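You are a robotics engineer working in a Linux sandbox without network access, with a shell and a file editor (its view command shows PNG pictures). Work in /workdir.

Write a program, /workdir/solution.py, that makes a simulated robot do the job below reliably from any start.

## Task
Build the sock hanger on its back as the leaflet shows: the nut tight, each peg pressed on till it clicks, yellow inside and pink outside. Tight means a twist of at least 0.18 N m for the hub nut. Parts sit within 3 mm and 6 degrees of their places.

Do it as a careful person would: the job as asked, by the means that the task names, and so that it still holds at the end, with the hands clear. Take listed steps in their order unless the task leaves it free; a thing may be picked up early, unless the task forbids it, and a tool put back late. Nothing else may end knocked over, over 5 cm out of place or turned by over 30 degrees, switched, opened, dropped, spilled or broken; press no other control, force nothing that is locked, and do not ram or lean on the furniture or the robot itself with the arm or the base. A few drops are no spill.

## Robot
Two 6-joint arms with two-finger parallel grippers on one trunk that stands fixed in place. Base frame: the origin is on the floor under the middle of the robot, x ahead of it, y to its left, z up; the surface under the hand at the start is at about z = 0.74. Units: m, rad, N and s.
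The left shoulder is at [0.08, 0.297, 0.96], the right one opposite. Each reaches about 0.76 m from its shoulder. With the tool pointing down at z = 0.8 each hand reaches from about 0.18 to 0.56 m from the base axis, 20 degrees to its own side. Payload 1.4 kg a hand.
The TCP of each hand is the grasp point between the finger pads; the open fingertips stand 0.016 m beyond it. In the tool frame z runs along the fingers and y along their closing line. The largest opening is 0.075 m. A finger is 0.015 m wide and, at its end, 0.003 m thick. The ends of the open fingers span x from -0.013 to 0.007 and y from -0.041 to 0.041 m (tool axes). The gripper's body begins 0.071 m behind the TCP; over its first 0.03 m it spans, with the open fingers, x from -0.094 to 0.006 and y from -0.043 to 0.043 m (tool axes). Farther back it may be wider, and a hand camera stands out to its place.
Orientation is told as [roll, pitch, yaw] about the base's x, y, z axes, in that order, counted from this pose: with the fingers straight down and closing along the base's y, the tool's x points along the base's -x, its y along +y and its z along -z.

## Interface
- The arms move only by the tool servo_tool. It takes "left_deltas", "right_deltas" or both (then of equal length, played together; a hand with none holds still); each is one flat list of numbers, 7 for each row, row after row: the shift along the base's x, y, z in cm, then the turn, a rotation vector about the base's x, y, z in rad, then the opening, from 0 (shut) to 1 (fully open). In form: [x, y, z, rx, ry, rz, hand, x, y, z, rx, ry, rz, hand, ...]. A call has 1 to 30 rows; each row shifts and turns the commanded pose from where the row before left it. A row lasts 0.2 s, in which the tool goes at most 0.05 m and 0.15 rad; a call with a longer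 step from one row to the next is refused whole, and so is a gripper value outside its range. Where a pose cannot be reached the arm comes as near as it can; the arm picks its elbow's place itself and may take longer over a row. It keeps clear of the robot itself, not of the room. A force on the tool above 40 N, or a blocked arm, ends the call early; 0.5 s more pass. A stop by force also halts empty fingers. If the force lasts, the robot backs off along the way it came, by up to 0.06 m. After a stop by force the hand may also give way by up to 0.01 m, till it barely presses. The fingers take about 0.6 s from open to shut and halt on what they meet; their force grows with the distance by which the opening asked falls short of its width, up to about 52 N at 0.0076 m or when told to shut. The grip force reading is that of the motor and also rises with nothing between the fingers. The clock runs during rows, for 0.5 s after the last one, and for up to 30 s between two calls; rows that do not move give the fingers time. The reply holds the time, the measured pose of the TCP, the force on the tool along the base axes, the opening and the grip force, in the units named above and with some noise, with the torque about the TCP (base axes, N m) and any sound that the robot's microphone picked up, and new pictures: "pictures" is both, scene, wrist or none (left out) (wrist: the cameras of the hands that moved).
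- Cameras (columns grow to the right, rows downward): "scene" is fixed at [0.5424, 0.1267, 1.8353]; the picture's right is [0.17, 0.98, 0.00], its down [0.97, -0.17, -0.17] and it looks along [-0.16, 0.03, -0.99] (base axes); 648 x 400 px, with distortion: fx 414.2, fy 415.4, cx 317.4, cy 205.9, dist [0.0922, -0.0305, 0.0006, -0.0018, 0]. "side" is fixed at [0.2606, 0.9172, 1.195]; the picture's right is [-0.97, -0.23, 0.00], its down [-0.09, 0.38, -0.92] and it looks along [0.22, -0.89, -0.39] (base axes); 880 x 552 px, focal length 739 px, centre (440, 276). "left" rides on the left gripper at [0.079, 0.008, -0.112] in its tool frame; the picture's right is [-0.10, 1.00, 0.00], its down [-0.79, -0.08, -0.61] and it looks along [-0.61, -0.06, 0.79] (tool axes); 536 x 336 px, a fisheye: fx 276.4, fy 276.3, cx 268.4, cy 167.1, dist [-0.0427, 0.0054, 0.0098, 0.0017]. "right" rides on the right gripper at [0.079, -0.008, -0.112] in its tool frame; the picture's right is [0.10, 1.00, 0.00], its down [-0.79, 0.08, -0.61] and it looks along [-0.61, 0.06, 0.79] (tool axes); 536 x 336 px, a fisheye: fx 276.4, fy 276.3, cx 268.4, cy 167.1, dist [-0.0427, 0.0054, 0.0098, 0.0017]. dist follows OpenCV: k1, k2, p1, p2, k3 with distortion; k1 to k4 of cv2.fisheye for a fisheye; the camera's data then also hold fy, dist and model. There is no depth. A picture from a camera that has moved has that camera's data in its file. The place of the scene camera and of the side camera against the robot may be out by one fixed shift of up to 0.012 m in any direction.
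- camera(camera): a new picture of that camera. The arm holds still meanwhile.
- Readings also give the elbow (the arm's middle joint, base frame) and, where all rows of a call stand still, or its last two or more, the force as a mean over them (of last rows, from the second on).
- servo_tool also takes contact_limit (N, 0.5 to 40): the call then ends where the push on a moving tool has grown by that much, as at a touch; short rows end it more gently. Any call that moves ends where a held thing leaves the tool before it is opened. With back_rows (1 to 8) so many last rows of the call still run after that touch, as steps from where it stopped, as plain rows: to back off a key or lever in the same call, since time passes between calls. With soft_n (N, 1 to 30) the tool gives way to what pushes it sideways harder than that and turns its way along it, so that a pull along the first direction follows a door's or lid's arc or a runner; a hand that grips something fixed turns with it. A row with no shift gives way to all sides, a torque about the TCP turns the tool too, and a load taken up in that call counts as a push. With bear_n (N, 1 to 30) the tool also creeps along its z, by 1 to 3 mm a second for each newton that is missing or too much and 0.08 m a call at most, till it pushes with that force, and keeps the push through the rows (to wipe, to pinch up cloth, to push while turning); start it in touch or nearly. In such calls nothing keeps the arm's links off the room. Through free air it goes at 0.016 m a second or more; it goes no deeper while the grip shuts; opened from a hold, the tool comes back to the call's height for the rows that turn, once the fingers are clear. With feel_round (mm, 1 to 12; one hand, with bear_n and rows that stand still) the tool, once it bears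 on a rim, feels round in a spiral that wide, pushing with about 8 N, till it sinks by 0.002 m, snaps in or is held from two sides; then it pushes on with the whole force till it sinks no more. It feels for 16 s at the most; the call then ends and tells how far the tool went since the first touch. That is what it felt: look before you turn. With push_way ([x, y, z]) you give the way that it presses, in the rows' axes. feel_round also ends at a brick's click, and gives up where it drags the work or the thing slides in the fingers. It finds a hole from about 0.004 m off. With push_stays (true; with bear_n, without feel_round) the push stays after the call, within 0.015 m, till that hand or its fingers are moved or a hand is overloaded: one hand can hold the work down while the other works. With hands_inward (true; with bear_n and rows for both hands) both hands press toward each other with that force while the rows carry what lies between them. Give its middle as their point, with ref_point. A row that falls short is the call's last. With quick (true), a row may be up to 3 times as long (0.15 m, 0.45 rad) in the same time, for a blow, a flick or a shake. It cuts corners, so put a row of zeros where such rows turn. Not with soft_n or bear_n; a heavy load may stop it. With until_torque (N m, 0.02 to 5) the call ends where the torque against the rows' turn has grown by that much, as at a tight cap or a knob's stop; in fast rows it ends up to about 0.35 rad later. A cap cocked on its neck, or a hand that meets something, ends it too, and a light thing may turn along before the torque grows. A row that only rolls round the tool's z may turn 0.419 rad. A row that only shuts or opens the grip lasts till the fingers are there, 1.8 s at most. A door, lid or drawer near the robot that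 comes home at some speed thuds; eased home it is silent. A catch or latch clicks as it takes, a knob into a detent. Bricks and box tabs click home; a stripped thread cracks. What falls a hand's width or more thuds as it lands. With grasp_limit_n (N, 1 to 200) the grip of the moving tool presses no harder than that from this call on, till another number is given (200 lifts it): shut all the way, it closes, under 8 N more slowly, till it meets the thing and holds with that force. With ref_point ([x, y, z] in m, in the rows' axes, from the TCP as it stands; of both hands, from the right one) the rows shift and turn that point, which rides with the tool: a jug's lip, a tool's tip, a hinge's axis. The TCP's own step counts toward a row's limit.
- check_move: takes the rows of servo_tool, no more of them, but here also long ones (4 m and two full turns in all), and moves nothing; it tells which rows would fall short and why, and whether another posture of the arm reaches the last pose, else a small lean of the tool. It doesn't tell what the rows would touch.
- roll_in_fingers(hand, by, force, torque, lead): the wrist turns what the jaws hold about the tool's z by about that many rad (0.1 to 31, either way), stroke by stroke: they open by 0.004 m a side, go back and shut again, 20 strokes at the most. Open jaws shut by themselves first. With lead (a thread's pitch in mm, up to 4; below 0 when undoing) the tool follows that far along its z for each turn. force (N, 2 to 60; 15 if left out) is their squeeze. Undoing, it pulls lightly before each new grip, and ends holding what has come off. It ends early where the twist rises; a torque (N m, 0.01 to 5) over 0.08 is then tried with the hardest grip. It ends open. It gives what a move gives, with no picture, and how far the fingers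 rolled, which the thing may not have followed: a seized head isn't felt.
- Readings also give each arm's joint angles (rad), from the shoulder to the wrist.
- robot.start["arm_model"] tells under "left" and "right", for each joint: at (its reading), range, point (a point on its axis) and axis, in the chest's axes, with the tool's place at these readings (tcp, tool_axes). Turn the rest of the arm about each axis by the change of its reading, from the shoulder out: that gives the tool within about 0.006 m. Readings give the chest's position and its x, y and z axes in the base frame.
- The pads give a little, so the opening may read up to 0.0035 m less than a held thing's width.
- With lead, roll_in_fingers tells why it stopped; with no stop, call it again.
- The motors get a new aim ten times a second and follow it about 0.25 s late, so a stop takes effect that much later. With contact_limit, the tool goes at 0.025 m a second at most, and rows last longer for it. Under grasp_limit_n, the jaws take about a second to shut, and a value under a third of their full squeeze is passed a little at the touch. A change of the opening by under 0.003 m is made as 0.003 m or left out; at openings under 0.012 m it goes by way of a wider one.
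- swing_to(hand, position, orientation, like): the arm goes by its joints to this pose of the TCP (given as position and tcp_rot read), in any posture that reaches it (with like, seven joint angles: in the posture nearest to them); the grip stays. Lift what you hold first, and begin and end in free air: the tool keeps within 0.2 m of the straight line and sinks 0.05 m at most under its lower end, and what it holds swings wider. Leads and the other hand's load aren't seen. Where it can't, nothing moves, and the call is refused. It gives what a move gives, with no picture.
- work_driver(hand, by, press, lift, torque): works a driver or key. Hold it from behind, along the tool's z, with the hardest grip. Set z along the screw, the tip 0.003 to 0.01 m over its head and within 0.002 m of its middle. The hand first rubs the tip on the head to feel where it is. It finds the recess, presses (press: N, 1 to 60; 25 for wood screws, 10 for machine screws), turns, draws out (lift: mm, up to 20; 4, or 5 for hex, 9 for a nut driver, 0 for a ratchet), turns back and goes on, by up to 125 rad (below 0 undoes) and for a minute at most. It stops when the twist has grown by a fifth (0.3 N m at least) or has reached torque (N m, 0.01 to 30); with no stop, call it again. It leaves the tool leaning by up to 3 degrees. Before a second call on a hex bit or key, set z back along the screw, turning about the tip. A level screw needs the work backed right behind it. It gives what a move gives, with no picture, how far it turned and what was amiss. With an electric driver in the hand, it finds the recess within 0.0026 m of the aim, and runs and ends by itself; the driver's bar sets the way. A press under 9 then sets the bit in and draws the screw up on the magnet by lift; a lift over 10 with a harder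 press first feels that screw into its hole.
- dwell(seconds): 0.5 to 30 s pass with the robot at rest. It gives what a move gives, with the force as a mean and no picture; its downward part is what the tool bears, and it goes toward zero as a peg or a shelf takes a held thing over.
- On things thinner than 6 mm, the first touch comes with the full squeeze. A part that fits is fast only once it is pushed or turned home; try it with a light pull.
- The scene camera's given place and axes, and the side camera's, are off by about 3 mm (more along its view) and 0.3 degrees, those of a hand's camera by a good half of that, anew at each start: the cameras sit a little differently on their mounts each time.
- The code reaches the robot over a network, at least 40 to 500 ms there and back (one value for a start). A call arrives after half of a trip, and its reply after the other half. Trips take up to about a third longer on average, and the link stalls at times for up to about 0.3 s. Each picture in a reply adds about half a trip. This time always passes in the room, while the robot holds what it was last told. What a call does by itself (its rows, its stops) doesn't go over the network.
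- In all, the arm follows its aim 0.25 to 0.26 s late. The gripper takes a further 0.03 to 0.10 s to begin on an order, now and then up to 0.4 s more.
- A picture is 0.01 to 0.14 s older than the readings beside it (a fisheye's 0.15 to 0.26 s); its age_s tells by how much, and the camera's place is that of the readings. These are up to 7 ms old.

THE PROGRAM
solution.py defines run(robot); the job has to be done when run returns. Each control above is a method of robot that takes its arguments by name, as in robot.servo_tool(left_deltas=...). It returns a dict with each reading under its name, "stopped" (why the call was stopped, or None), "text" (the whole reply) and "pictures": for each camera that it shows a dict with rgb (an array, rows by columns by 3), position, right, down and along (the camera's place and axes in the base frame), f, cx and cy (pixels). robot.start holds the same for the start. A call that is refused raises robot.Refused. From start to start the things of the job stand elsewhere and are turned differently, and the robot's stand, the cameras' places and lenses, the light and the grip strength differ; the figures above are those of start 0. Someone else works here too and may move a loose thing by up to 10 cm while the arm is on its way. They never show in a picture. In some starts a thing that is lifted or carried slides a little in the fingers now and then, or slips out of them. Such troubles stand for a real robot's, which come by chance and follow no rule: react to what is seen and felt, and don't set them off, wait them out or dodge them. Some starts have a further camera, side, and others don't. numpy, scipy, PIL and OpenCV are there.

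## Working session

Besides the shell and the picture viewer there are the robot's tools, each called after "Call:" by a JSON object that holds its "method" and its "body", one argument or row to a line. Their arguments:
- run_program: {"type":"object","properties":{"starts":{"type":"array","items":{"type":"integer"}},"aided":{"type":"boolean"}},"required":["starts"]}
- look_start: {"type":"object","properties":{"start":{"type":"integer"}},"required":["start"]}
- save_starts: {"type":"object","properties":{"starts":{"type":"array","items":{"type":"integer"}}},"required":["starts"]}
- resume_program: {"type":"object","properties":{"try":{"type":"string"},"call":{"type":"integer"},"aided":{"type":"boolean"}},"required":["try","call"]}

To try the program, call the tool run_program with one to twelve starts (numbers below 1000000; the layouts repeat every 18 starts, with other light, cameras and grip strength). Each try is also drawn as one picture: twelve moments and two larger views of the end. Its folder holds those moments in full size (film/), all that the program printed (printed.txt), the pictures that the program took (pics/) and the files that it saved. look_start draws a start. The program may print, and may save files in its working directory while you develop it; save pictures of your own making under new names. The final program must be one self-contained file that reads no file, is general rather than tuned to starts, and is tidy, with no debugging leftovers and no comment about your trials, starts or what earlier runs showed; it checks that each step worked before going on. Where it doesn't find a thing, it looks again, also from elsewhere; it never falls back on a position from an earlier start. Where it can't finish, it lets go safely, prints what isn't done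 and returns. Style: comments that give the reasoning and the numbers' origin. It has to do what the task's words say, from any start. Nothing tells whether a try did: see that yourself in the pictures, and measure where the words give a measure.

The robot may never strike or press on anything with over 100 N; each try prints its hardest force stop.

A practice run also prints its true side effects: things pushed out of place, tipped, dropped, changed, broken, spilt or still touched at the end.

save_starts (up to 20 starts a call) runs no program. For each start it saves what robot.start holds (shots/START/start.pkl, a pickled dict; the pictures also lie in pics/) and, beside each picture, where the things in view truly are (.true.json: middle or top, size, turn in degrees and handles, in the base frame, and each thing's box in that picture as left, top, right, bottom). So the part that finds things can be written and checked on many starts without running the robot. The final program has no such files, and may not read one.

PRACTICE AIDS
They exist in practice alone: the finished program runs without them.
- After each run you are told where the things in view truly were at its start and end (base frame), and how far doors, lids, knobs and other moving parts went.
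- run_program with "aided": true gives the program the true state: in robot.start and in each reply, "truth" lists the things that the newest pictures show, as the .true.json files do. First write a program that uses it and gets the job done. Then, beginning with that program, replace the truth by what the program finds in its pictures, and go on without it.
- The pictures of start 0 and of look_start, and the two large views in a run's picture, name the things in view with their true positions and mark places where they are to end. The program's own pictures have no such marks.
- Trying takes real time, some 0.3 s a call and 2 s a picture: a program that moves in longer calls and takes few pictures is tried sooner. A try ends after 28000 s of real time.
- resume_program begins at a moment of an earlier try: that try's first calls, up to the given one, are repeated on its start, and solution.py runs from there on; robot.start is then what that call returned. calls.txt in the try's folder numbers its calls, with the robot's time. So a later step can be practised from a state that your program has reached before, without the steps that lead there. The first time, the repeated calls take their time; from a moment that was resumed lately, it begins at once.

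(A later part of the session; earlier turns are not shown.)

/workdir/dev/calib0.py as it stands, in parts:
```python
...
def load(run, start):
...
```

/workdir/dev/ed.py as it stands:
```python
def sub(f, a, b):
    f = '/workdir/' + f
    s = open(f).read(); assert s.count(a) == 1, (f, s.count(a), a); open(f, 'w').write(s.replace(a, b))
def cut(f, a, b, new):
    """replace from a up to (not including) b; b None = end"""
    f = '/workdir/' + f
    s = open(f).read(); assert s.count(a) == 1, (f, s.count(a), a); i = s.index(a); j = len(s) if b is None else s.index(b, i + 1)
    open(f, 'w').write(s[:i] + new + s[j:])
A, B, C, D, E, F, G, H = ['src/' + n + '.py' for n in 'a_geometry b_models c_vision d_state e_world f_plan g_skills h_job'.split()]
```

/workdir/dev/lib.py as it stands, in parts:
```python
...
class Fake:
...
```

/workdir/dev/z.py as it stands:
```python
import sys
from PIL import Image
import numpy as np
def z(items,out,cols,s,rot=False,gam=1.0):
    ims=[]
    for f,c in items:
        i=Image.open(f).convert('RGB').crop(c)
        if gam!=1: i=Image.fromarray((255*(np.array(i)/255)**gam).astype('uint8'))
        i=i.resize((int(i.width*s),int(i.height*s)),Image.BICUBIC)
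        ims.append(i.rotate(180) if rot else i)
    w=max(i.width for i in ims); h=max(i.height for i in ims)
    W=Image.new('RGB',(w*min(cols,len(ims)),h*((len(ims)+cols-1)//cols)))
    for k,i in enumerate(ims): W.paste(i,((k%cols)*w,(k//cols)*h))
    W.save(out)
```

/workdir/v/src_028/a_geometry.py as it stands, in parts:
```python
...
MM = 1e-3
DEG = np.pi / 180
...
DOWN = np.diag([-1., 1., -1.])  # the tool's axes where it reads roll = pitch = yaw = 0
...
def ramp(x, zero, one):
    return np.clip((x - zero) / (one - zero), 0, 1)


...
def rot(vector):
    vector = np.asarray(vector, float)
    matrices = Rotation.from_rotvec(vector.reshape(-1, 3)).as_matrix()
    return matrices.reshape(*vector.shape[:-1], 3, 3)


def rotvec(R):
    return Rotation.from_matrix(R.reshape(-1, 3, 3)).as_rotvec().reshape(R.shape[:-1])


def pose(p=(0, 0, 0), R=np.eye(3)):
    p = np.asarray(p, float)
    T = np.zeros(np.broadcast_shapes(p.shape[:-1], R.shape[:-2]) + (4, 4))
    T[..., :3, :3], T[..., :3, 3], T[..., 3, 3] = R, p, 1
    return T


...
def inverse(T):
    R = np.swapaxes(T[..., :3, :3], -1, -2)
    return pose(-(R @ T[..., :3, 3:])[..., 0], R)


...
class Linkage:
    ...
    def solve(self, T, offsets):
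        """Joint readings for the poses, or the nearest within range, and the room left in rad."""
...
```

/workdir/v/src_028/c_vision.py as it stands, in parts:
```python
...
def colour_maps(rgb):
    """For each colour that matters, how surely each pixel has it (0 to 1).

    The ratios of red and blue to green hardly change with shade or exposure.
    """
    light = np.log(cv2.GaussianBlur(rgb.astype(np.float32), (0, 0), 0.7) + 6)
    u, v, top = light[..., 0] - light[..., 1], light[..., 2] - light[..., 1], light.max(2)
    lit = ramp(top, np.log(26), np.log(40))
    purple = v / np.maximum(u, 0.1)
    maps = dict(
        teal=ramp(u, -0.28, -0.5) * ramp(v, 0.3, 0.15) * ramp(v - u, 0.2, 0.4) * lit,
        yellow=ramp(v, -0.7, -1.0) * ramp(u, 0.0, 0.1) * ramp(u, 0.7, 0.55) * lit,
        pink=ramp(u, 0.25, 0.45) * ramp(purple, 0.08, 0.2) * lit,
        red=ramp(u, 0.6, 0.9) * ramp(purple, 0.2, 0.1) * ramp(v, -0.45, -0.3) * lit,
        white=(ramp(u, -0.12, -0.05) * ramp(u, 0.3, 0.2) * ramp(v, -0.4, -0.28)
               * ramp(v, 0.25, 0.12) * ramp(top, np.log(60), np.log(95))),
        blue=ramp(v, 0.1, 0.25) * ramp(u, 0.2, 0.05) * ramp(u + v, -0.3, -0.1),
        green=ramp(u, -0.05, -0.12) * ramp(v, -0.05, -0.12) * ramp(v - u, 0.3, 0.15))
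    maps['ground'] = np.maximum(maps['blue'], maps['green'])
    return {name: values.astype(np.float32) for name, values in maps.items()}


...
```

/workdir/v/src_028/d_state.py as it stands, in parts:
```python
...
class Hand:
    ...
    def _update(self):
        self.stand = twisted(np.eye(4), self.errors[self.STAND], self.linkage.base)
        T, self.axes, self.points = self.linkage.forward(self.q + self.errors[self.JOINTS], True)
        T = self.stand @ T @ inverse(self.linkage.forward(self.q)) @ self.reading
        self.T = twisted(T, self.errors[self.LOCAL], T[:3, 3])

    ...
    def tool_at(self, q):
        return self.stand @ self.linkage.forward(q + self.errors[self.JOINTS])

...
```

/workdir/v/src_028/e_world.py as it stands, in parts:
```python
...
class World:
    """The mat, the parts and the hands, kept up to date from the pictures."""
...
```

View /workdir/v/m1.png

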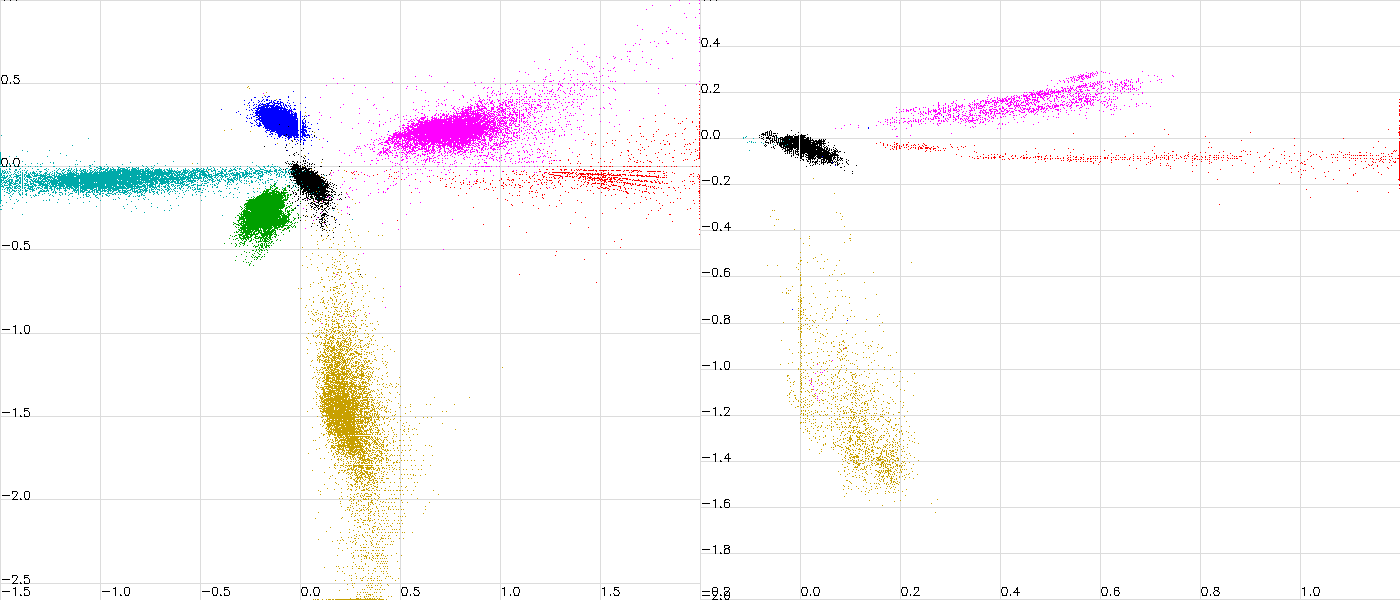

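```bash
cd /workdir/dev; cat > /tmp/e.py <<'EOF'
from ed import *
cut(C, '    The ratios of red and blue to green hardly change with shade or exposure.', "        blue=ramp(v, 0.1, 0.25)", '''    The ratios of red and blue to green hardly change with shade or exposure, till red is
    overexposed: then yellow, pink and red fade toward white, and their bounds have to follow.
    """
    light = np.log(cv2.GaussianBlur(rgb.astype(np.float32), (0, 0), 0.7) + 6)
    u, v, top = light[..., 0] - light[..., 1], light[..., 2] - light[..., 1], light.max(2)
    lit, glare = ramp(top, np.log(26), np.log(40)), ramp(light[..., 0], np.log(200), np.log(235))
    purple = v / np.maximum(u, 0.1)
    maps = dict(
        teal=ramp(u, -0.28, -0.5) * ramp(v, 0.3, 0.15) * ramp(v - u, 0.2, 0.4) * lit,
        yellow=(ramp(v * (1 + 0.7 * glare), -0.6, -0.9) * ramp(u + 0.15 * glare, 0, 0.1)
                * ramp(u, 0.7, 0.55) * lit),
        pink=ramp(u * (1 + glare), 0.25, 0.45) * ramp(purple, 0.08, 0.2) * lit,
        red=(ramp(u * (1 + 3.5 * glare), 0.6, 0.9) * ramp(purple + 0.1 * glare, 0.2, 0.1)
             * ramp(v, -0.45, -0.3) * lit),
        white=(ramp(u, -0.12, -0.05) * ramp(u * (1 + 0.8 * glare), 0.3, 0.2) * ramp(v, -0.4, -0.28)
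               * ramp(v, 0.25, 0.12) * ramp(top, np.log(60), np.log(95))),
''')
EOF
python /tmp/e.py 2>&1 || PYTHONPATH=. python /tmp/e.py; python t_col2.py
```

```text
Traceback (most recent call last):
  File "/tmp/e.py", line 1, in <module>
    from ed import *
ModuleNotFoundError: No module named 'ed'
yellow own 0r:0.94 2r:0.95 0l:0.95 12r:0.95 7l:0.95 4l:0.96 median 0.97 | false 9r:pink:0.11 9r:blue:0.00 9l:blue:0.00 15r:teal:0.00
pink own 9r:0.69 11r:0.69 11l:0.83 12l:0.86 0r:0.86 4l:0.87 median 0.94 | false 11l:red:0.02 12l:red:0.02 9l:red:0.02 2l:red:0.02
red own 11l:0.86 8l:0.94 2l:0.97 12l:0.97 4l:0.97 9l:0.98 median 0.97 | false 11r:pink:0.26 12l:pink:0.14 9r:pink:0.14 11l:pink:0.11
white own 11r:0.90 10r:0.90 12r:0.90 7r:0.92 5r:0.92 13r:0.94 median 0.97 | false 8l:green:0.30 8l:blue:0.15 5l:green:0.15 8r:green:0.10
teal own 2r:0.78 0l:0.81 10l:0.81 2l:0.82 0r:0.83 11r:0.84 median 0.87 | false 12r:yellow:0.00 2r:yellow:0.00 15r:yellow:0.00 11l:blue:0.00
blue own 8l:0.83 12r:0.85 12l:0.86 4l:0.90 11r:0.91 8r:0.91 median 0.98 | false 4r:white:0.02 9l:white:0.01 11l:white:0.01 4l:pink:0.00
green own 8l:0.52 5l:0.85 8r:0.88 9l:0.91 2r:0.94 7l:0.94 median 0.99 | false 12r:teal:0.03 8r:teal:0.03 0r:teal:0.02 2r:teal:0.02
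```

```bash
cd /workdir/dev; cat > /tmp/e.py <<'EOF'
from lib import *
D = {}
for f in glob.glob('/workdir/v/col_*.pkl'): D.update(pickle.load(open(f, 'rb')))
for c in ('pink','red','green'):
  for k, p in sorted(D.items()):
    if k[2] == c and len(p) > 100:
        p = p[p.max(1) > 40]; L = np.log(p + 6.); u, v = L[:, 0] - L[:, 1], L[:, 2] - L[:, 1]
        if c == 'green':
            if k[0] in '58': print(k, np.percentile(u, [5, 25, 50, 95]), np.percentile(v, [5, 25, 50, 95]), np.median(p, 0))
        else: print(k[0] + k[1] + c[0], np.percentile(v / np.maximum(u, .1), [5, 50, 95]), end=' ')
  print()
EOF
PYTHONPATH=. python /tmp/e.py
```

```text
Traceback (most recent call last):
  File "/tmp/e.py", line 1, in <module>
    from lib import *
  File "/workdir/dev/lib.py", line 2, in <module>
    for _f in sorted(glob.glob('/workdir/src/[a-z]_*.py')): exec(compile(open(_f).read(), _f, 'exec'))
                                                            ~~~~^^^^^^^^^^^^^^^^^^^^^^^^^^^^^^^^^^^^^^
  File "/workdir/src/a_geometry.py", line 12, in <module>
    import cv2
ModuleNotFoundError: No module named 'cv2'
```

```bash
cd /workdir/dev; echo $PYTHONPATH; cp /tmp/e.py z.py; python z.py
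```

```text
0lp [0.21 0.27 0.36] 0rp [0.14 0.26 0.41] 10lp [0.24 0.36 0.41] 10rp [0.15 0.32 0.39] 11lp [0.05 0.26 0.47] 11rp [-0.02  0.2   0.27] 12lp [0.03 0.28 0.36] 12rp [0.22 0.27 0.33] 13lp [0.06 0.3  0.41] 13rp [0.25 0.35 0.43] 15lp [0.2  0.4  0.48] 15rp [0.15 0.29 0.41] 2lp [0.27 0.37 0.42] 2rp [0.18 0.31 0.38] 4lp [0.08 0.25 0.35] 4rp [0.17 0.26 0.3 ] 5lp [0.21 0.29 0.37] 5rp [0.23 0.36 0.44] 7lp [0.1  0.27 0.39] 7rp [0.18 0.33 0.53] 8lp [0.13 0.31 0.44] 8rp [0.16 0.34 0.43] 9lp [0.14 0.27 0.35] 9rp [-10.5    0.2    0.31] 
10lr [-0.05 -0.03  0.08] 11lr [-0.22 -0.14  0.09] 12lr [-0.12 -0.06  0.09] 2lr [-0.06 -0.03  0.09] 4lr [-0.18 -0.1   0.03] 5lr [-0.05 -0.03  0.01] 8lr [-0.09 -0.05  0.07] 9lr [-0.22 -0.15  0.05] 
('5', 'l', 'green') [-0.18 -0.14 -0.12 -0.08] [-0.35 -0.27 -0.24 -0.2 ] [148. 168. 131.]
('5', 'r', 'green') [-0.24 -0.21 -0.19 -0.14] [-0.32 -0.28 -0.25 -0.18] [111. 137. 105.]
('8', 'l', 'green') [-0.12 -0.1  -0.09 -0.05] [-0.36 -0.34 -0.33 -0.29] [159. 175. 124.]
('8', 'r', 'green') [-0.19 -0.16 -0.13 -0.07] [-0.4  -0.35 -0.32 -0.26] [134. 155. 110.]
```

```bash
cd /workdir/dev; cat > z.py <<'EOF'
from ed import *
cut(C, "    purple = v / np.maximum(u, 0.1)", "    maps['ground']", '''    purple, green = v / np.maximum(u, 0.1), ramp(u + 0.2 * v, -0.07, -0.13)
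    maps = dict(
        teal=ramp(u, -0.28, -0.5) * ramp(v, 0.3, 0.15) * ramp(v - u, 0.2, 0.4) * lit,
        yellow=(ramp(v * (1 + 0.7 * glare), -0.6, -0.9) * ramp(u + 0.15 * glare, 0, 0.1)
                * ramp(u, 0.7, 0.55) * lit),
        pink=ramp(u * (1 + glare), 0.25, 0.45) * ramp(purple, 0.04, 0.15) * lit,
        red=(ramp(u * (1 + 3.5 * glare), 0.6, 0.9) * ramp(purple + 0.1 * glare, 0.16, 0.06)
             * ramp(v, -0.45, -0.3) * lit),
        white=((1 - green) * ramp(u * (1 + 0.8 * glare), 0.3, 0.2) * ramp(v, -0.4, -0.28)
               * ramp(v, 0.25, 0.12) * ramp(top, np.log(60), np.log(95))),
        blue=ramp(v, 0.1, 0.25) * ramp(u, 0.2, 0.05) * ramp(u + v, -0.3, -0.1),
        green=green * ramp(v, -0.05, -0.12) * ramp(v, -0.7, -0.55) * ramp(v - u, 0.3, 0.15))
''')
EOF
python z.py; python t_col2.py
```

```text
yellow own 0r:0.94 2r:0.95 0l:0.95 12r:0.95 7l:0.95 4l:0.96 median 0.97 | false 9r:pink:0.11 9r:blue:0.00 9l:blue:0.00 15r:teal:0.00
pink own 9r:0.79 11r:0.80 12l:0.89 11l:0.89 0r:0.91 4l:0.91 median 0.97 | false 10l:red:0.05 11l:red:0.05 2l:red:0.05 12l:red:0.04
red own 11l:0.84 8l:0.84 2l:0.94 12l:0.95 4l:0.96 9l:0.97 median 0.96 | false 11r:pink:0.16 12l:pink:0.12 11l:pink:0.07 9r:pink:0.07
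white own 11r:0.90 10r:0.90 12r:0.90 5r:0.92 4r:0.94 0r:0.94 median 0.97 | false 8l:blue:0.15 12l:blue:0.11 12r:blue:0.09 8r:blue:0.08
teal own 2r:0.78 0l:0.81 10l:0.81 2l:0.82 0r:0.83 11r:0.84 median 0.87 | false 12r:yellow:0.00 2r:yellow:0.00 15r:yellow:0.00 11l:blue:0.00
blue own 8l:0.83 12r:0.85 12l:0.86 4l:0.90 11r:0.91 8r:0.91 median 0.98 | false 4r:white:0.02 9l:white:0.01 11l:white:0.01 4l:pink:0.00
green own 8l:0.95 9r:0.97 5l:0.97 8r:0.97 7l:0.98 2l:0.99 median 1.00 | false 12r:teal:0.03 8r:teal:0.03 0r:teal:0.02 2r:teal:0.02
```

```bash
cd /workdir/dev; cat > z.py <<'EOF'
from lib import *
rows = []
for run in sorted(glob.glob('/workdir/runs/028_*')):
    log = pickle.load(open(run + '/log.pkl', 'rb')); prev = None
    for k, (name, kw, r) in enumerate(log):
        if name == 'servo_tool':
            h = 'left' if 'left_deltas' in kw else 'right'; d = np.reshape(kw[h + '_deltas'], (-1, 7))
            if 'bear_n' not in kw and d[:, 2].sum() < -0.8 and r[h + '_position'][2] < 0.86:
                rows.append((r[h + '_wrist_force'][2], np.linalg.norm(r[h + '_wrist_force']), run[-7:], k, d[:, 2].sum(), r[h + '_position'][2]))
f = np.array([r[:2] for r in rows]); print(len(f), np.percentile(f, [0, 1, 50, 95, 99, 100], axis=0).T)
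for r in sorted(rows)[-14:]: print(r)
EOF
python z.py; grep -n "holder\|pin" ../shots/0/pics/*scene*.true.json | head -5; python -c "
import json,glob
for t in json.load(open(glob.glob('/workdir/shots/0/pics/*scene*.true.json')[0]))['things']: print(t['name'], t['centre'], t.get('size'))
"
```

```text
1506 [[-2.4  -1.4   0.8   2.    2.8  28.4 ]
 [ 0.22  0.47  2.02  6.6   8.64 28.5 ]]
(2.9, np.float64(4.910193478876367), '_start8', 55, np.float64(-1.74093730168714), 0.7639)
(3.0, np.float64(3.043024810940588), 'start11', 324, np.float64(-2.5012512392964648), 0.8218)
(3.0, np.float64(3.082207001484488), 'start13', 509, np.float64(-0.9614128807405975), 0.8232)
(3.2, np.float64(3.2078029864690882), 'start13', 414, np.float64(-1.6261409482944633), 0.7687)
(4.7, np.float64(4.968903299521938), 'start13', 27, np.float64(-1.8103428492984075), 0.7666)
(4.7, np.float64(5.31224999411737), '_start2', 632, np.float64(-0.8253075366831508), 0.8272)
(6.3, np.float64(6.407027391856539), '_start4', 154, np.float64(-1.88701677799481), 0.7619)
(10.9, np.float64(15.605768164367943), '_start4', 276, np.float64(-3.648248289769352), 0.7906)
(12.0, np.float64(15.738170160472913), 'start12', 499, np.float64(-1.807358379151569), 0.8133)
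(12.2, np.float64(13.371985641631536), '_start4', 277, np.float64(-0.8070963409632204), 0.765)
(12.8, np.float64(12.863902984708801), 'start13', 133, np.float64(-1.8848020318602776), 0.7741)
(17.7, np.float64(17.710448893238137), '_start9', 77, np.float64(-3.9858209048176936), 0.8255)
(27.1, np.float64(27.188784452417142), '_start9', 75, np.float64(-3.1417083696625547), 0.826)
(28.4, np.float64(28.501578903632687), '_start9', 123, np.float64(-2.846958638388697), 0.793)
1:{"time_s": 0.0, "things": [{"name": "hanger hub", "centre": [0.435, 0.118, 0.766], "size": [0.088, 0.086, 0.039], "yaw": -95.0, "tilt": 0, "foot_top_z": [0.747, 0.786], "box": [290, 217, 324, 252]}, {"name": "hanger arm", "centre": [0.343, 0.228, 0.759], "size": [0.142, 0.013, 0.024], "yaw": 167.0, "tilt": 0, "foot_top_z": [0.747, 0.771], "box": [338, 195, 344, 220]}, {"name": "hanger arm", "centre": [0.424, 0.275, 0.759], "size": [0.142, 0.013, 0.024], "yaw": 0.0, "tilt": 0, "foot_top_z": [0.747, 0.771], "box": [358, 194, 373, 247]}, {"name": "hanger arm", "centre": [0.402, -0.036, 0.759], "size": [0.142, 0.013, 0.024], "yaw": 103.0, "tilt": 0, "foot_top_z": [0.747, 0.771], "box": [219, 219, 273, 245]}, {"name": "hanger arm", "centre": [0.424, -0.125, 0.759], "size": [0.142, 0.013, 0.024], "yaw": 0.0, "tilt": 0, "foot_top_z": [0.747, 0.771], "box": [206, 219, 219, 275]}, {"name": "hanger hook", "centre": [0.556, -0.16, 0.755], "size": [0.102, 0.059, 0.016], "yaw": 73.0, "tilt": 0, "foot_top_z": [0.747, 0.763], "box": [183, 290, 226, 315]}, {"name": "clamp disc", "centre": [0.647, 0.386, 0.746], "size": [0.072, 0.072, 0.013], "yaw": -11.0, "tilt": 0, "foot_top_z": [0.74, 0.753], "box": [410, 285, 439, 314]}, {"name": "hub nut", "centre": [0.544, 0.386, 0.754], "size": [0.026, 0.026, 0.014], "yaw": -84.0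, "tilt": 0, "foot_top_z": [0.747, 0.761], "box": [411, 253, 423, 263]}, {"name": "yellow hanger peg", "centre": [0.42, 0.385, 0.78], "size": [0.019, 0.012, 0.067], "yaw": -90.0, "tilt": 0, "foot_top_z": [0.747, 0.814], "box": [402, 205, 413, 214]}, {"name": "yellow hanger peg", "centre": [0.48, 0.445, 0.78], "size": [0.019, 0.012, 0.067], "yaw": -90.0, "tilt": 0, "foot_top_z": [0.747, 0.814], "box": [430, 225, 443, 232]}, {"name": "yellow hanger peg", "centre": [0.42, -0.185, 0.78], "size": [0.019, 0.012, 0.067], "yaw": -90.0, "tilt": 0, "foot_top_z": [0.747, 0.814], "box": [179, 245, 193, 252]}, {"name": "yellow hanger peg", "centre": [0.48, -0.245, 0.78], "size": [0.019, 0.012, 0.067], "yaw": -90.0, "tilt": 0, "foot_top_z": [0.747, 0.814], "box": [156, 274, 172, 280]}, {"name": "pink hanger peg", "centre": [0.48, 0.385, 0.78], "size": [0.019, 0.012, 0.067], "yaw": -90.0, "tilt": 0, "foot_top_z": [0.747, 0.814], "box": [407, 229, 418, 236]}, {"name": "pink hanger peg", "centre": [0.42, 0.445, 0.78], "size": [0.019, 0.012, 0.067], "yaw": -90.0, "tilt": 0, "foot_top_z": [0.747, 0.814], "box": [425, 201, 437, 210]}, {"name": "pink hanger peg", "centre": [0.48, -0.185, 0.78], "size": [0.019, 0.012, 0.067], "yaw": -90.0, "tilt": 0, "foot_top_z": [0.747, 0.814], "box": [183, 270, 195, 276]}, {"name": "pink hanger peg", "centre": [0.42, -0.245, 0.78], "size": [0.019, 0.012, 0.067], "yaw": -90.0, "tilt": 0, "foot_top_z": [0.747, 0.814], "box": [154, 250, 169, 256]}]}
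hanger hub [0.435, 0.118, 0.766] [0.088, 0.086, 0.039]
hanger arm [0.343, 0.228, 0.759] [0.142, 0.013, 0.024]
hanger arm [0.424, 0.275, 0.759] [0.142, 0.013, 0.024]
hanger arm [0.402, -0.036, 0.759] [0.142, 0.013, 0.024]
hanger arm [0.424, -0.125, 0.759] [0.142, 0.013, 0.024]
hanger hook [0.556, -0.16, 0.755] [0.102, 0.059, 0.016]
clamp disc [0.647, 0.386, 0.746] [0.072, 0.072, 0.013]
hub nut [0.544, 0.386, 0.754] [0.026, 0.026, 0.014]
yellow hanger peg [0.42, 0.385, 0.78] [0.019, 0.012, 0.067]
yellow hanger peg [0.48, 0.445, 0.78] [0.019, 0.012, 0.067]
yellow hanger peg [0.42, -0.185, 0.78] [0.019, 0.012, 0.067]
yellow hanger peg [0.48, -0.245, 0.78] [0.019, 0.012, 0.067]
pink hanger peg [0.48, 0.385, 0.78] [0.019, 0.012, 0.067]
pink hanger peg [0.42, 0.445, 0.78] [0.019, 0.012, 0.067]
pink hanger peg [0.48, -0.185, 0.78] [0.019, 0.012, 0.067]
pink hanger peg [0.42, -0.245, 0.78] [0.019, 0.012, 0.067]
```

```bash
cd /workdir/runs/028_start0; grep -n "take.*peg" trace.txt | head -3; grep -A6 "take yellow peg" trace.txt | sed -n 1,30p | cut -c1-200; ls ov | tail -3
```

```text
173:[497 t905] take yellow peg left cost 0.3 at [417.66 384.19 747.09] yaw 88 tilt 0 lean 9 w 11 to [370.78  83.19 762.93] yaw -41 tilt 0
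187:[529 t951] take yellow peg right cost 0.3 at [ 417.34 -188.38  747.19] yaw 91 tilt 0 lean 9 w 11 to [381.27 -52.11 762.78] yaw 49 tilt 0
203:[562 t1007] take yellow peg left cost 0.4 at [478.23 444.   747.03] yaw 86 tilt 0 lean 17 w 14 to [506.61  92.58 762.93] yaw 48 tilt 0
[497 t905] take yellow peg left cost 0.3 at [417.66 384.19 747.09] yaw 88 tilt 0 lean 9 w 11 to [370.78  83.19 762.93] yaw -41 tilt 0
[499 t910]   see left 0.5s ypeg:1.0/0.77 ppeg:1.0/0.85 ppeg:1.0/0.83 ypeg:0.6/0.68 missing 16 []
[502 t914]   see left 0.6s ypeg:1.0/0.82 ppeg:1.0/0.88 ppeg:0.9/0.48 ypeg:0.4/0.94 missing 16 []
[508 t924]   see left 0.4s ypeg*:0.5/0.68 thub:0.6/0.73 wdisc:0.8/0.79 warm:0.8/0.95 warm:0.8/0.92 thook:0.8/0.63 warm:0.2/0.92 rnut:0.5/0.49 ypeg:1.0/0.67 ppeg:0.6/0.97 ppeg:0.8/0.44 warm:0.3/0.96 mi
[508 t924]     inhand [ 5.7  -0.35 53.37] err [ 2.56  2.5  -1.34  0.58  0.54] carrier err [ 3.24  1.3   0.19  0.   -0.15] REL [-1.3   0.46 -1.53]
[511 t928]   see left 0.5s ypeg*:0.5/0.86 warm:0.5/0.95 thub:0.2/0.57 wdisc:0.2/0.84 warm:0.8/0.90 warm:0.7/0.78 thook:0.3/0.76 rnut:0.4/0.86 ypeg:0.3/0.82 missing 16 []
[511 t928]     inhand [ 5.97 -0.47 53.37] err [ 2.74  1.88 -2.    0.19  0.92] carrier err [ 3.1   1.32  0.19 -0.01 -0.15] REL [-0.64  0.18 -2.19]
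--
[529 t951] take yellow peg right cost 0.3 at [ 417.34 -188.38  747.19] yaw 91 tilt 0 lean 9 w 11 to [381.27 -52.11 762.78] yaw 49 tilt 0
[532 t962]   see right 0.4s ypeg:1.0/0.89 ppeg:1.0/0.82 ppeg:0.6/0.77 ypeg:0.5/0.50 warm:0.7/0.70 warm:0.4/0.83 thub:0.5/0.55 wdisc:0.8/0.51 rnut:0.5/0.74 missing 16 []
[536 t966]   see right 0.6s ypeg:1.0/0.85 ppeg:1.0/0.83 ppeg:0.9/0.86 ypeg:0.8/0.66 warm:0.4/0.62 warm:0.6/0.86 thub:0.1/0.76 thook:0.2/0.67 missing 16 []
[542 t974]   see right 0.4s ypeg*:0.5/0.71 thub:0.6/0.65 wdisc:0.8/0.80 ypeg:1.0/0.86 warm:0.8/0.95 warm:0.7/0.76 thook:0.8/0.71 warm:0.2/0.89 rnut:0.5/0.52 warm:0.3/0.97 missing 16 []
[542 t974]     inhand [ 6.35 -0.58 55.15] err [ 2.98  2.24 -0.87 -0.1  -0.62] carrier err [ 2.83  3.46  0.33  0.11 -0.11] REL [-0.82 -0.91 -1.2 ]
[545 t978]   see right 0.3s ypeg*:0.5/0.71 warm:0.5/0.84 ppeg:1.0/0.79 thub:0.3/0.66 wdisc:0.1/0.94 warm:0.8/0.86 warm:0.7/0.69 ypeg:0.9/0.82 thook:0.3/0.66 warm:0.2/0.87 rnut:0.2/0.93 missing 16 []
[545 t978]     inhand [ 6.58 -0.67 55.15] err [ 2.72  2.63 -0.76  0.28  0.88] carrier err [ 2.8   3.33  0.33  0.13 -0.11] REL [-0.59 -0.4  -1.09]
--
[562 t1007] take yellow peg left cost 0.4 at [478.23 444.   747.03] yaw 86 tilt 0 lean 17 w 14 to [506.61  92.58 762.93] yaw 48 tilt 0
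[564 t1009]   see left 0.2s ypeg:1.0/0.70 ppeg:1.0/0.85 ppeg:0.4/0.59 missing 16 []
[567 t1012]   see left 1.3s ppeg:0.8/0.69 ypeg:1.0/0.66 ppeg:1.0/0.86 warm:0.5/0.89 missing 16 []
[575 t1024]   see left 0.4s ypeg*:0.6/0.76 warm:0.8/0.94 thub:0.7/0.51 wdisc:1.0/0.71 thook:0.5/0.55 warm:0.7/0.78 warm:0.8/0.93 ypeg:1.0/0.77 rnut:1.0/0.70 ppeg:1.0/0.66 ypeg:0.2/0.53 warm:0.2/0.94 m
[575 t1024]     inhand [13.63 -0.01 54.36] err [ 2.32  1.82 -1.68 -0.24 -0.51] carrier err [ 2.38  1.86  0.18 -0.36 -0.07] REL [-0.07  0.02 -1.86]
[578 t1027]   see left 0.4s ypeg*:0.6/0.71 warm:0.8/0.94 thub:0.6/0.54 wdisc:0.9/0.68 thook:0.4/0.55 ypeg:0.5/0.70 warm:0.7/0.72 warm:0.7/0.94 ypeg:1.0/0.77 rnut:1.0/0.80 ppeg:1.0/0.63 warm:0.2/0.92 m
[578 t1027]     inhand [13.99  0.01 54.26] err [ 2.3   1.68 -1.8  -0.34  0.9 ] carrier err [ 2.46  1.63  0.18 -0.37 -0.07] REL [-0.07  0.15 -1.98]
--
[597 t1051] take yellow peg right cost 0.9 at [ 477.55 -248.45  747.05] yaw 92 tilt 0 lean 17 w 11 to [516.2  -42.03 762.87] yaw -41 tilt 0
[600 t1061]   see right 0.4s ppeg:1.0/0.78 ypeg:1.0/0.80 ppeg:0.8/0.86 missing 16 []
[603 t1064]   see right 0.3s ppeg:1.0/0.86 ypeg:1.0/0.81 ppeg:1.0/0.78 missing 16 []
[610 t1079]   see right 0.4s ypeg*:0.4/0.45 thub:0.5/0.55 thook:0.8/0.60 wdisc:0.7/0.76 ypeg:1.0/0.79 ypeg:1.0/0.81 warm:0.7/0.92 warm:0.7/0.88 warm:0.2/0.94 warm:0.5/0.98 ppeg:0.8/0.88 missing 16 []
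[610 t1079]     inhand [-11.03   0.14  53.04] err [ 5.02  1.25 -0.9   0.13  0.64] carrier err [ 3.65  2.99  0.22 -0.25 -0.23] REL [ 2.17 -0.43 -1.12]
[613 t1083]   see right 0.3s ypeg*:0.6/0.47 warm:0.6/0.91 thook:0.7/0.66 ppeg:1.0/0.87 ypeg:0.3/0.91 ypeg:0.3/0.81 warm:0.6/0.91 warm:0.5/0.90 ppeg:0.9/0.84 missing 16 []
0845.jpg
0853.jpg
0855.jpg
```

```bash
cd /workdir/dev; cat t_ov.py; grep -n "take pink peg" ../runs/028_start0/trace.txt; ls ../runs/028_start0/ov | tail -32 | tr '\n' ' '
```

```text
import sys,cv2,numpy as np
run=sys.argv[1]; x0,y0,x1,y1=map(int,sys.argv[2].split(',')); cols=int(sys.argv[3]); ims=[]
for n in sys.argv[4:]:
    im=cv2.imread(f'/workdir/runs/{run}/ov/{int(n):04d}.jpg')[2*y0:2*y1,2*x0:2*x1]
    im=cv2.resize(im,None,fx=1500/cols/im.shape[1],fy=1500/cols/im.shape[1],interpolation=cv2.INTER_CUBIC); cv2.putText(im,n,(5,20),0,0.7,(0,0,255),2); ims.append(im)
ims+=[ims[0]*0]*(-len(ims)%cols)
cv2.imwrite('/workdir/v/m1.png',np.vstack([np.hstack(ims[i:i+cols]) for i in range(0,len(ims),cols)]))
263:[691 t1204] take pink peg left cost 0.3 at [417.86 444.19 747.04] yaw 89 tilt 0 lean 9 w 11 to [327.84 117.52 762.97] yaw -40 tilt 0
277:[720 t1251] take pink peg right cost 0.3 at [ 416.95 -248.32  747.06] yaw 91 tilt 0 lean 9 w 14 to [345.8  -95.09 762.69] yaw 49 tilt 0
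291:[751 t1296] take pink peg left cost 0.4 at [477.69 383.55 747.01] yaw 89 tilt 0 lean 17 w 14 to [543.83 135.5  763.02] yaw 49 tilt 0
310:[808 t1376] take pink peg right cost 0.4 at [ 477.33 -188.14  747.15] yaw 91 tilt 0 lean 9 w 14 to [338.17 -88.69 762.9 ] yaw 45 tilt 0
0683.jpg 0691.jpg 0694.jpg 0697.jpg 0702.jpg 0705.jpg 0711.jpg 0720.jpg 0723.jpg 0726.jpg 0732.jpg 0735.jpg 0742.jpg 0751.jpg 0754.jpg 0757.jpg 0764.jpg 0767.jpg 0780.jpg 0790.jpg 0792.jpg 0798.jpg 0808.jpg 0811.jpg 0815.jpg 0822.jpg 0825.jpg 0833.jpg 0840.jpg 0845.jpg 0853.jpg 0855.jpg 
```

```bash
cd /workdir/dev; python t_ov.py 028_start0 0,0,536,336 3 694 754 811
```

```text
(no output)
```

View /workdir/v/m1.png

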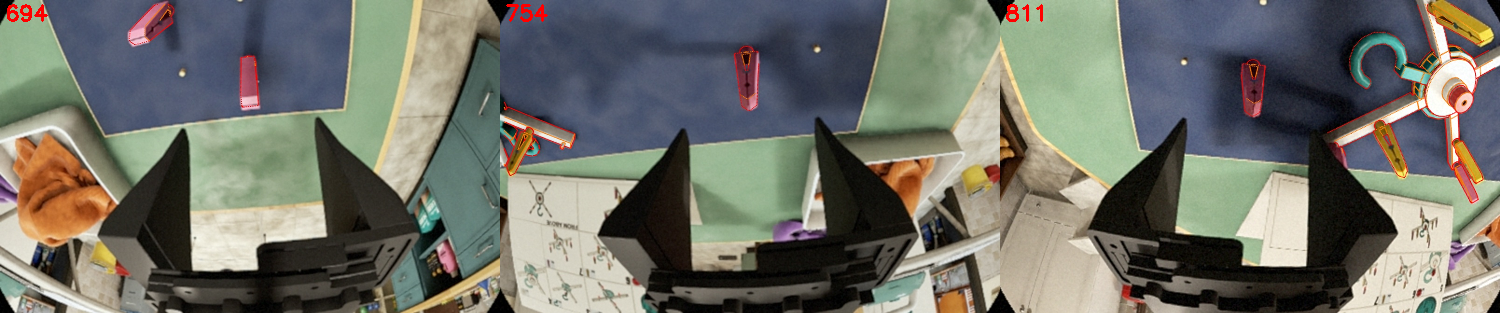

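```bash
cd /workdir/dev; cat > z.py <<'EOF'
from lib import *
for st in (0, 5, 9, 30):
    start = pickle.load(open(f'/workdir/shots/{st}/start.pkl', 'rb')); w = World(Fake(start))
    for h in w.hands:
        r = np.random.default_rng(0); h.errors[:6] = r.normal(size=6) * 2 * DEG; h._update()
        T = pose(np.c_[r.uniform(0.25, 0.6, 500), r.uniform(-0.1, 0.5, 500) * h.side, np.full(500, 0.78)], rot(r.normal(size=(500, 3)) * [0.3, 0.3, 0.7]) @ DOWN)
        q, room = h.solve(T); d = (inverse(T) @ h.tool_at(q))[room > 0]
        print(st, h.name, len(d), np.linalg.norm(d[:, :3, 3], axis=1).max() / MM, np.linalg.norm(rotvec(d[:, :3, :3]), axis=1).max() / DEG, h.linkage.range.T)
EOF
python z.py | head -6; bash tt.sh 028_start12 490 505 | cut -c1-220; cat tt.sh
```

```text
0 left 357 0.03195561462705653 0.0017567223129885735 [[-2.58 -1.54  0.03 -1.54  0.03 -2.06]
 [ 3.02  2.06  3.05  1.54  3.11  2.06]]
0 right 350 0.04229314819355762 0.0008327970105713344 [[-2.58 -1.54  0.03 -1.54  0.03 -2.06]
 [ 3.02  2.06  3.05  1.54  3.11  2.06]]
5 left 357 0.013436409951793963 0.0015125690160605464 [[-2.58 -1.54  0.03 -1.54  0.03 -2.06]
 [ 3.02  2.06  3.05  1.54  3.11  2.06]]
[490 t852] MISHAP the left arm was stopped: stopped in row 2 (left hand): the force on the tool passed its limit at 40 N (the readings are from after 
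[492 t854] MISHAP the left arm was stopped: stopped in row 2 (left hand): the force on the tool passed its limit at 40 N (the readings are from after 
[494 t856] look_at [0.47 -0.02 0.77] 0.3
[496 t860] REGAIN [468.62 -20.84 746.94] yaw -93 tilt 0 -> [419.09 7.29 747. ] yaw -96 tilt 0
[498 t865] REGAIN [421.9 7. 746.99] yaw -97 tilt 0 -> [466.96 -18.86 747. ] yaw -94 tilt 0
[503 t871] MISHAP the left arm was stopped: stopped in row 2 (left hand): the force on the tool passed its limit at 46 N (the readings are from after 
[505 t874] look_at [0.47 -0.02 0.77] 0.3
#!/bin/bash
# tt.sh run from to [see]
grep -v "inhand\|gauge${4:+XXX}$([ -z "$4" ] && echo '\|  see')" /workdir/runs/$1/trace.txt | sed -E 's/ +/ /g; s/\[ /[/g; s/rot \[[^]]*\] //; s/ \{\}//g; s/ missing 16 \[\]//' | awk -v a=$2 -v b=$3 '{n=substr($1,2)+0; if(n>=a&&n<=b) print}' | cut -c1-${W:-150}
```

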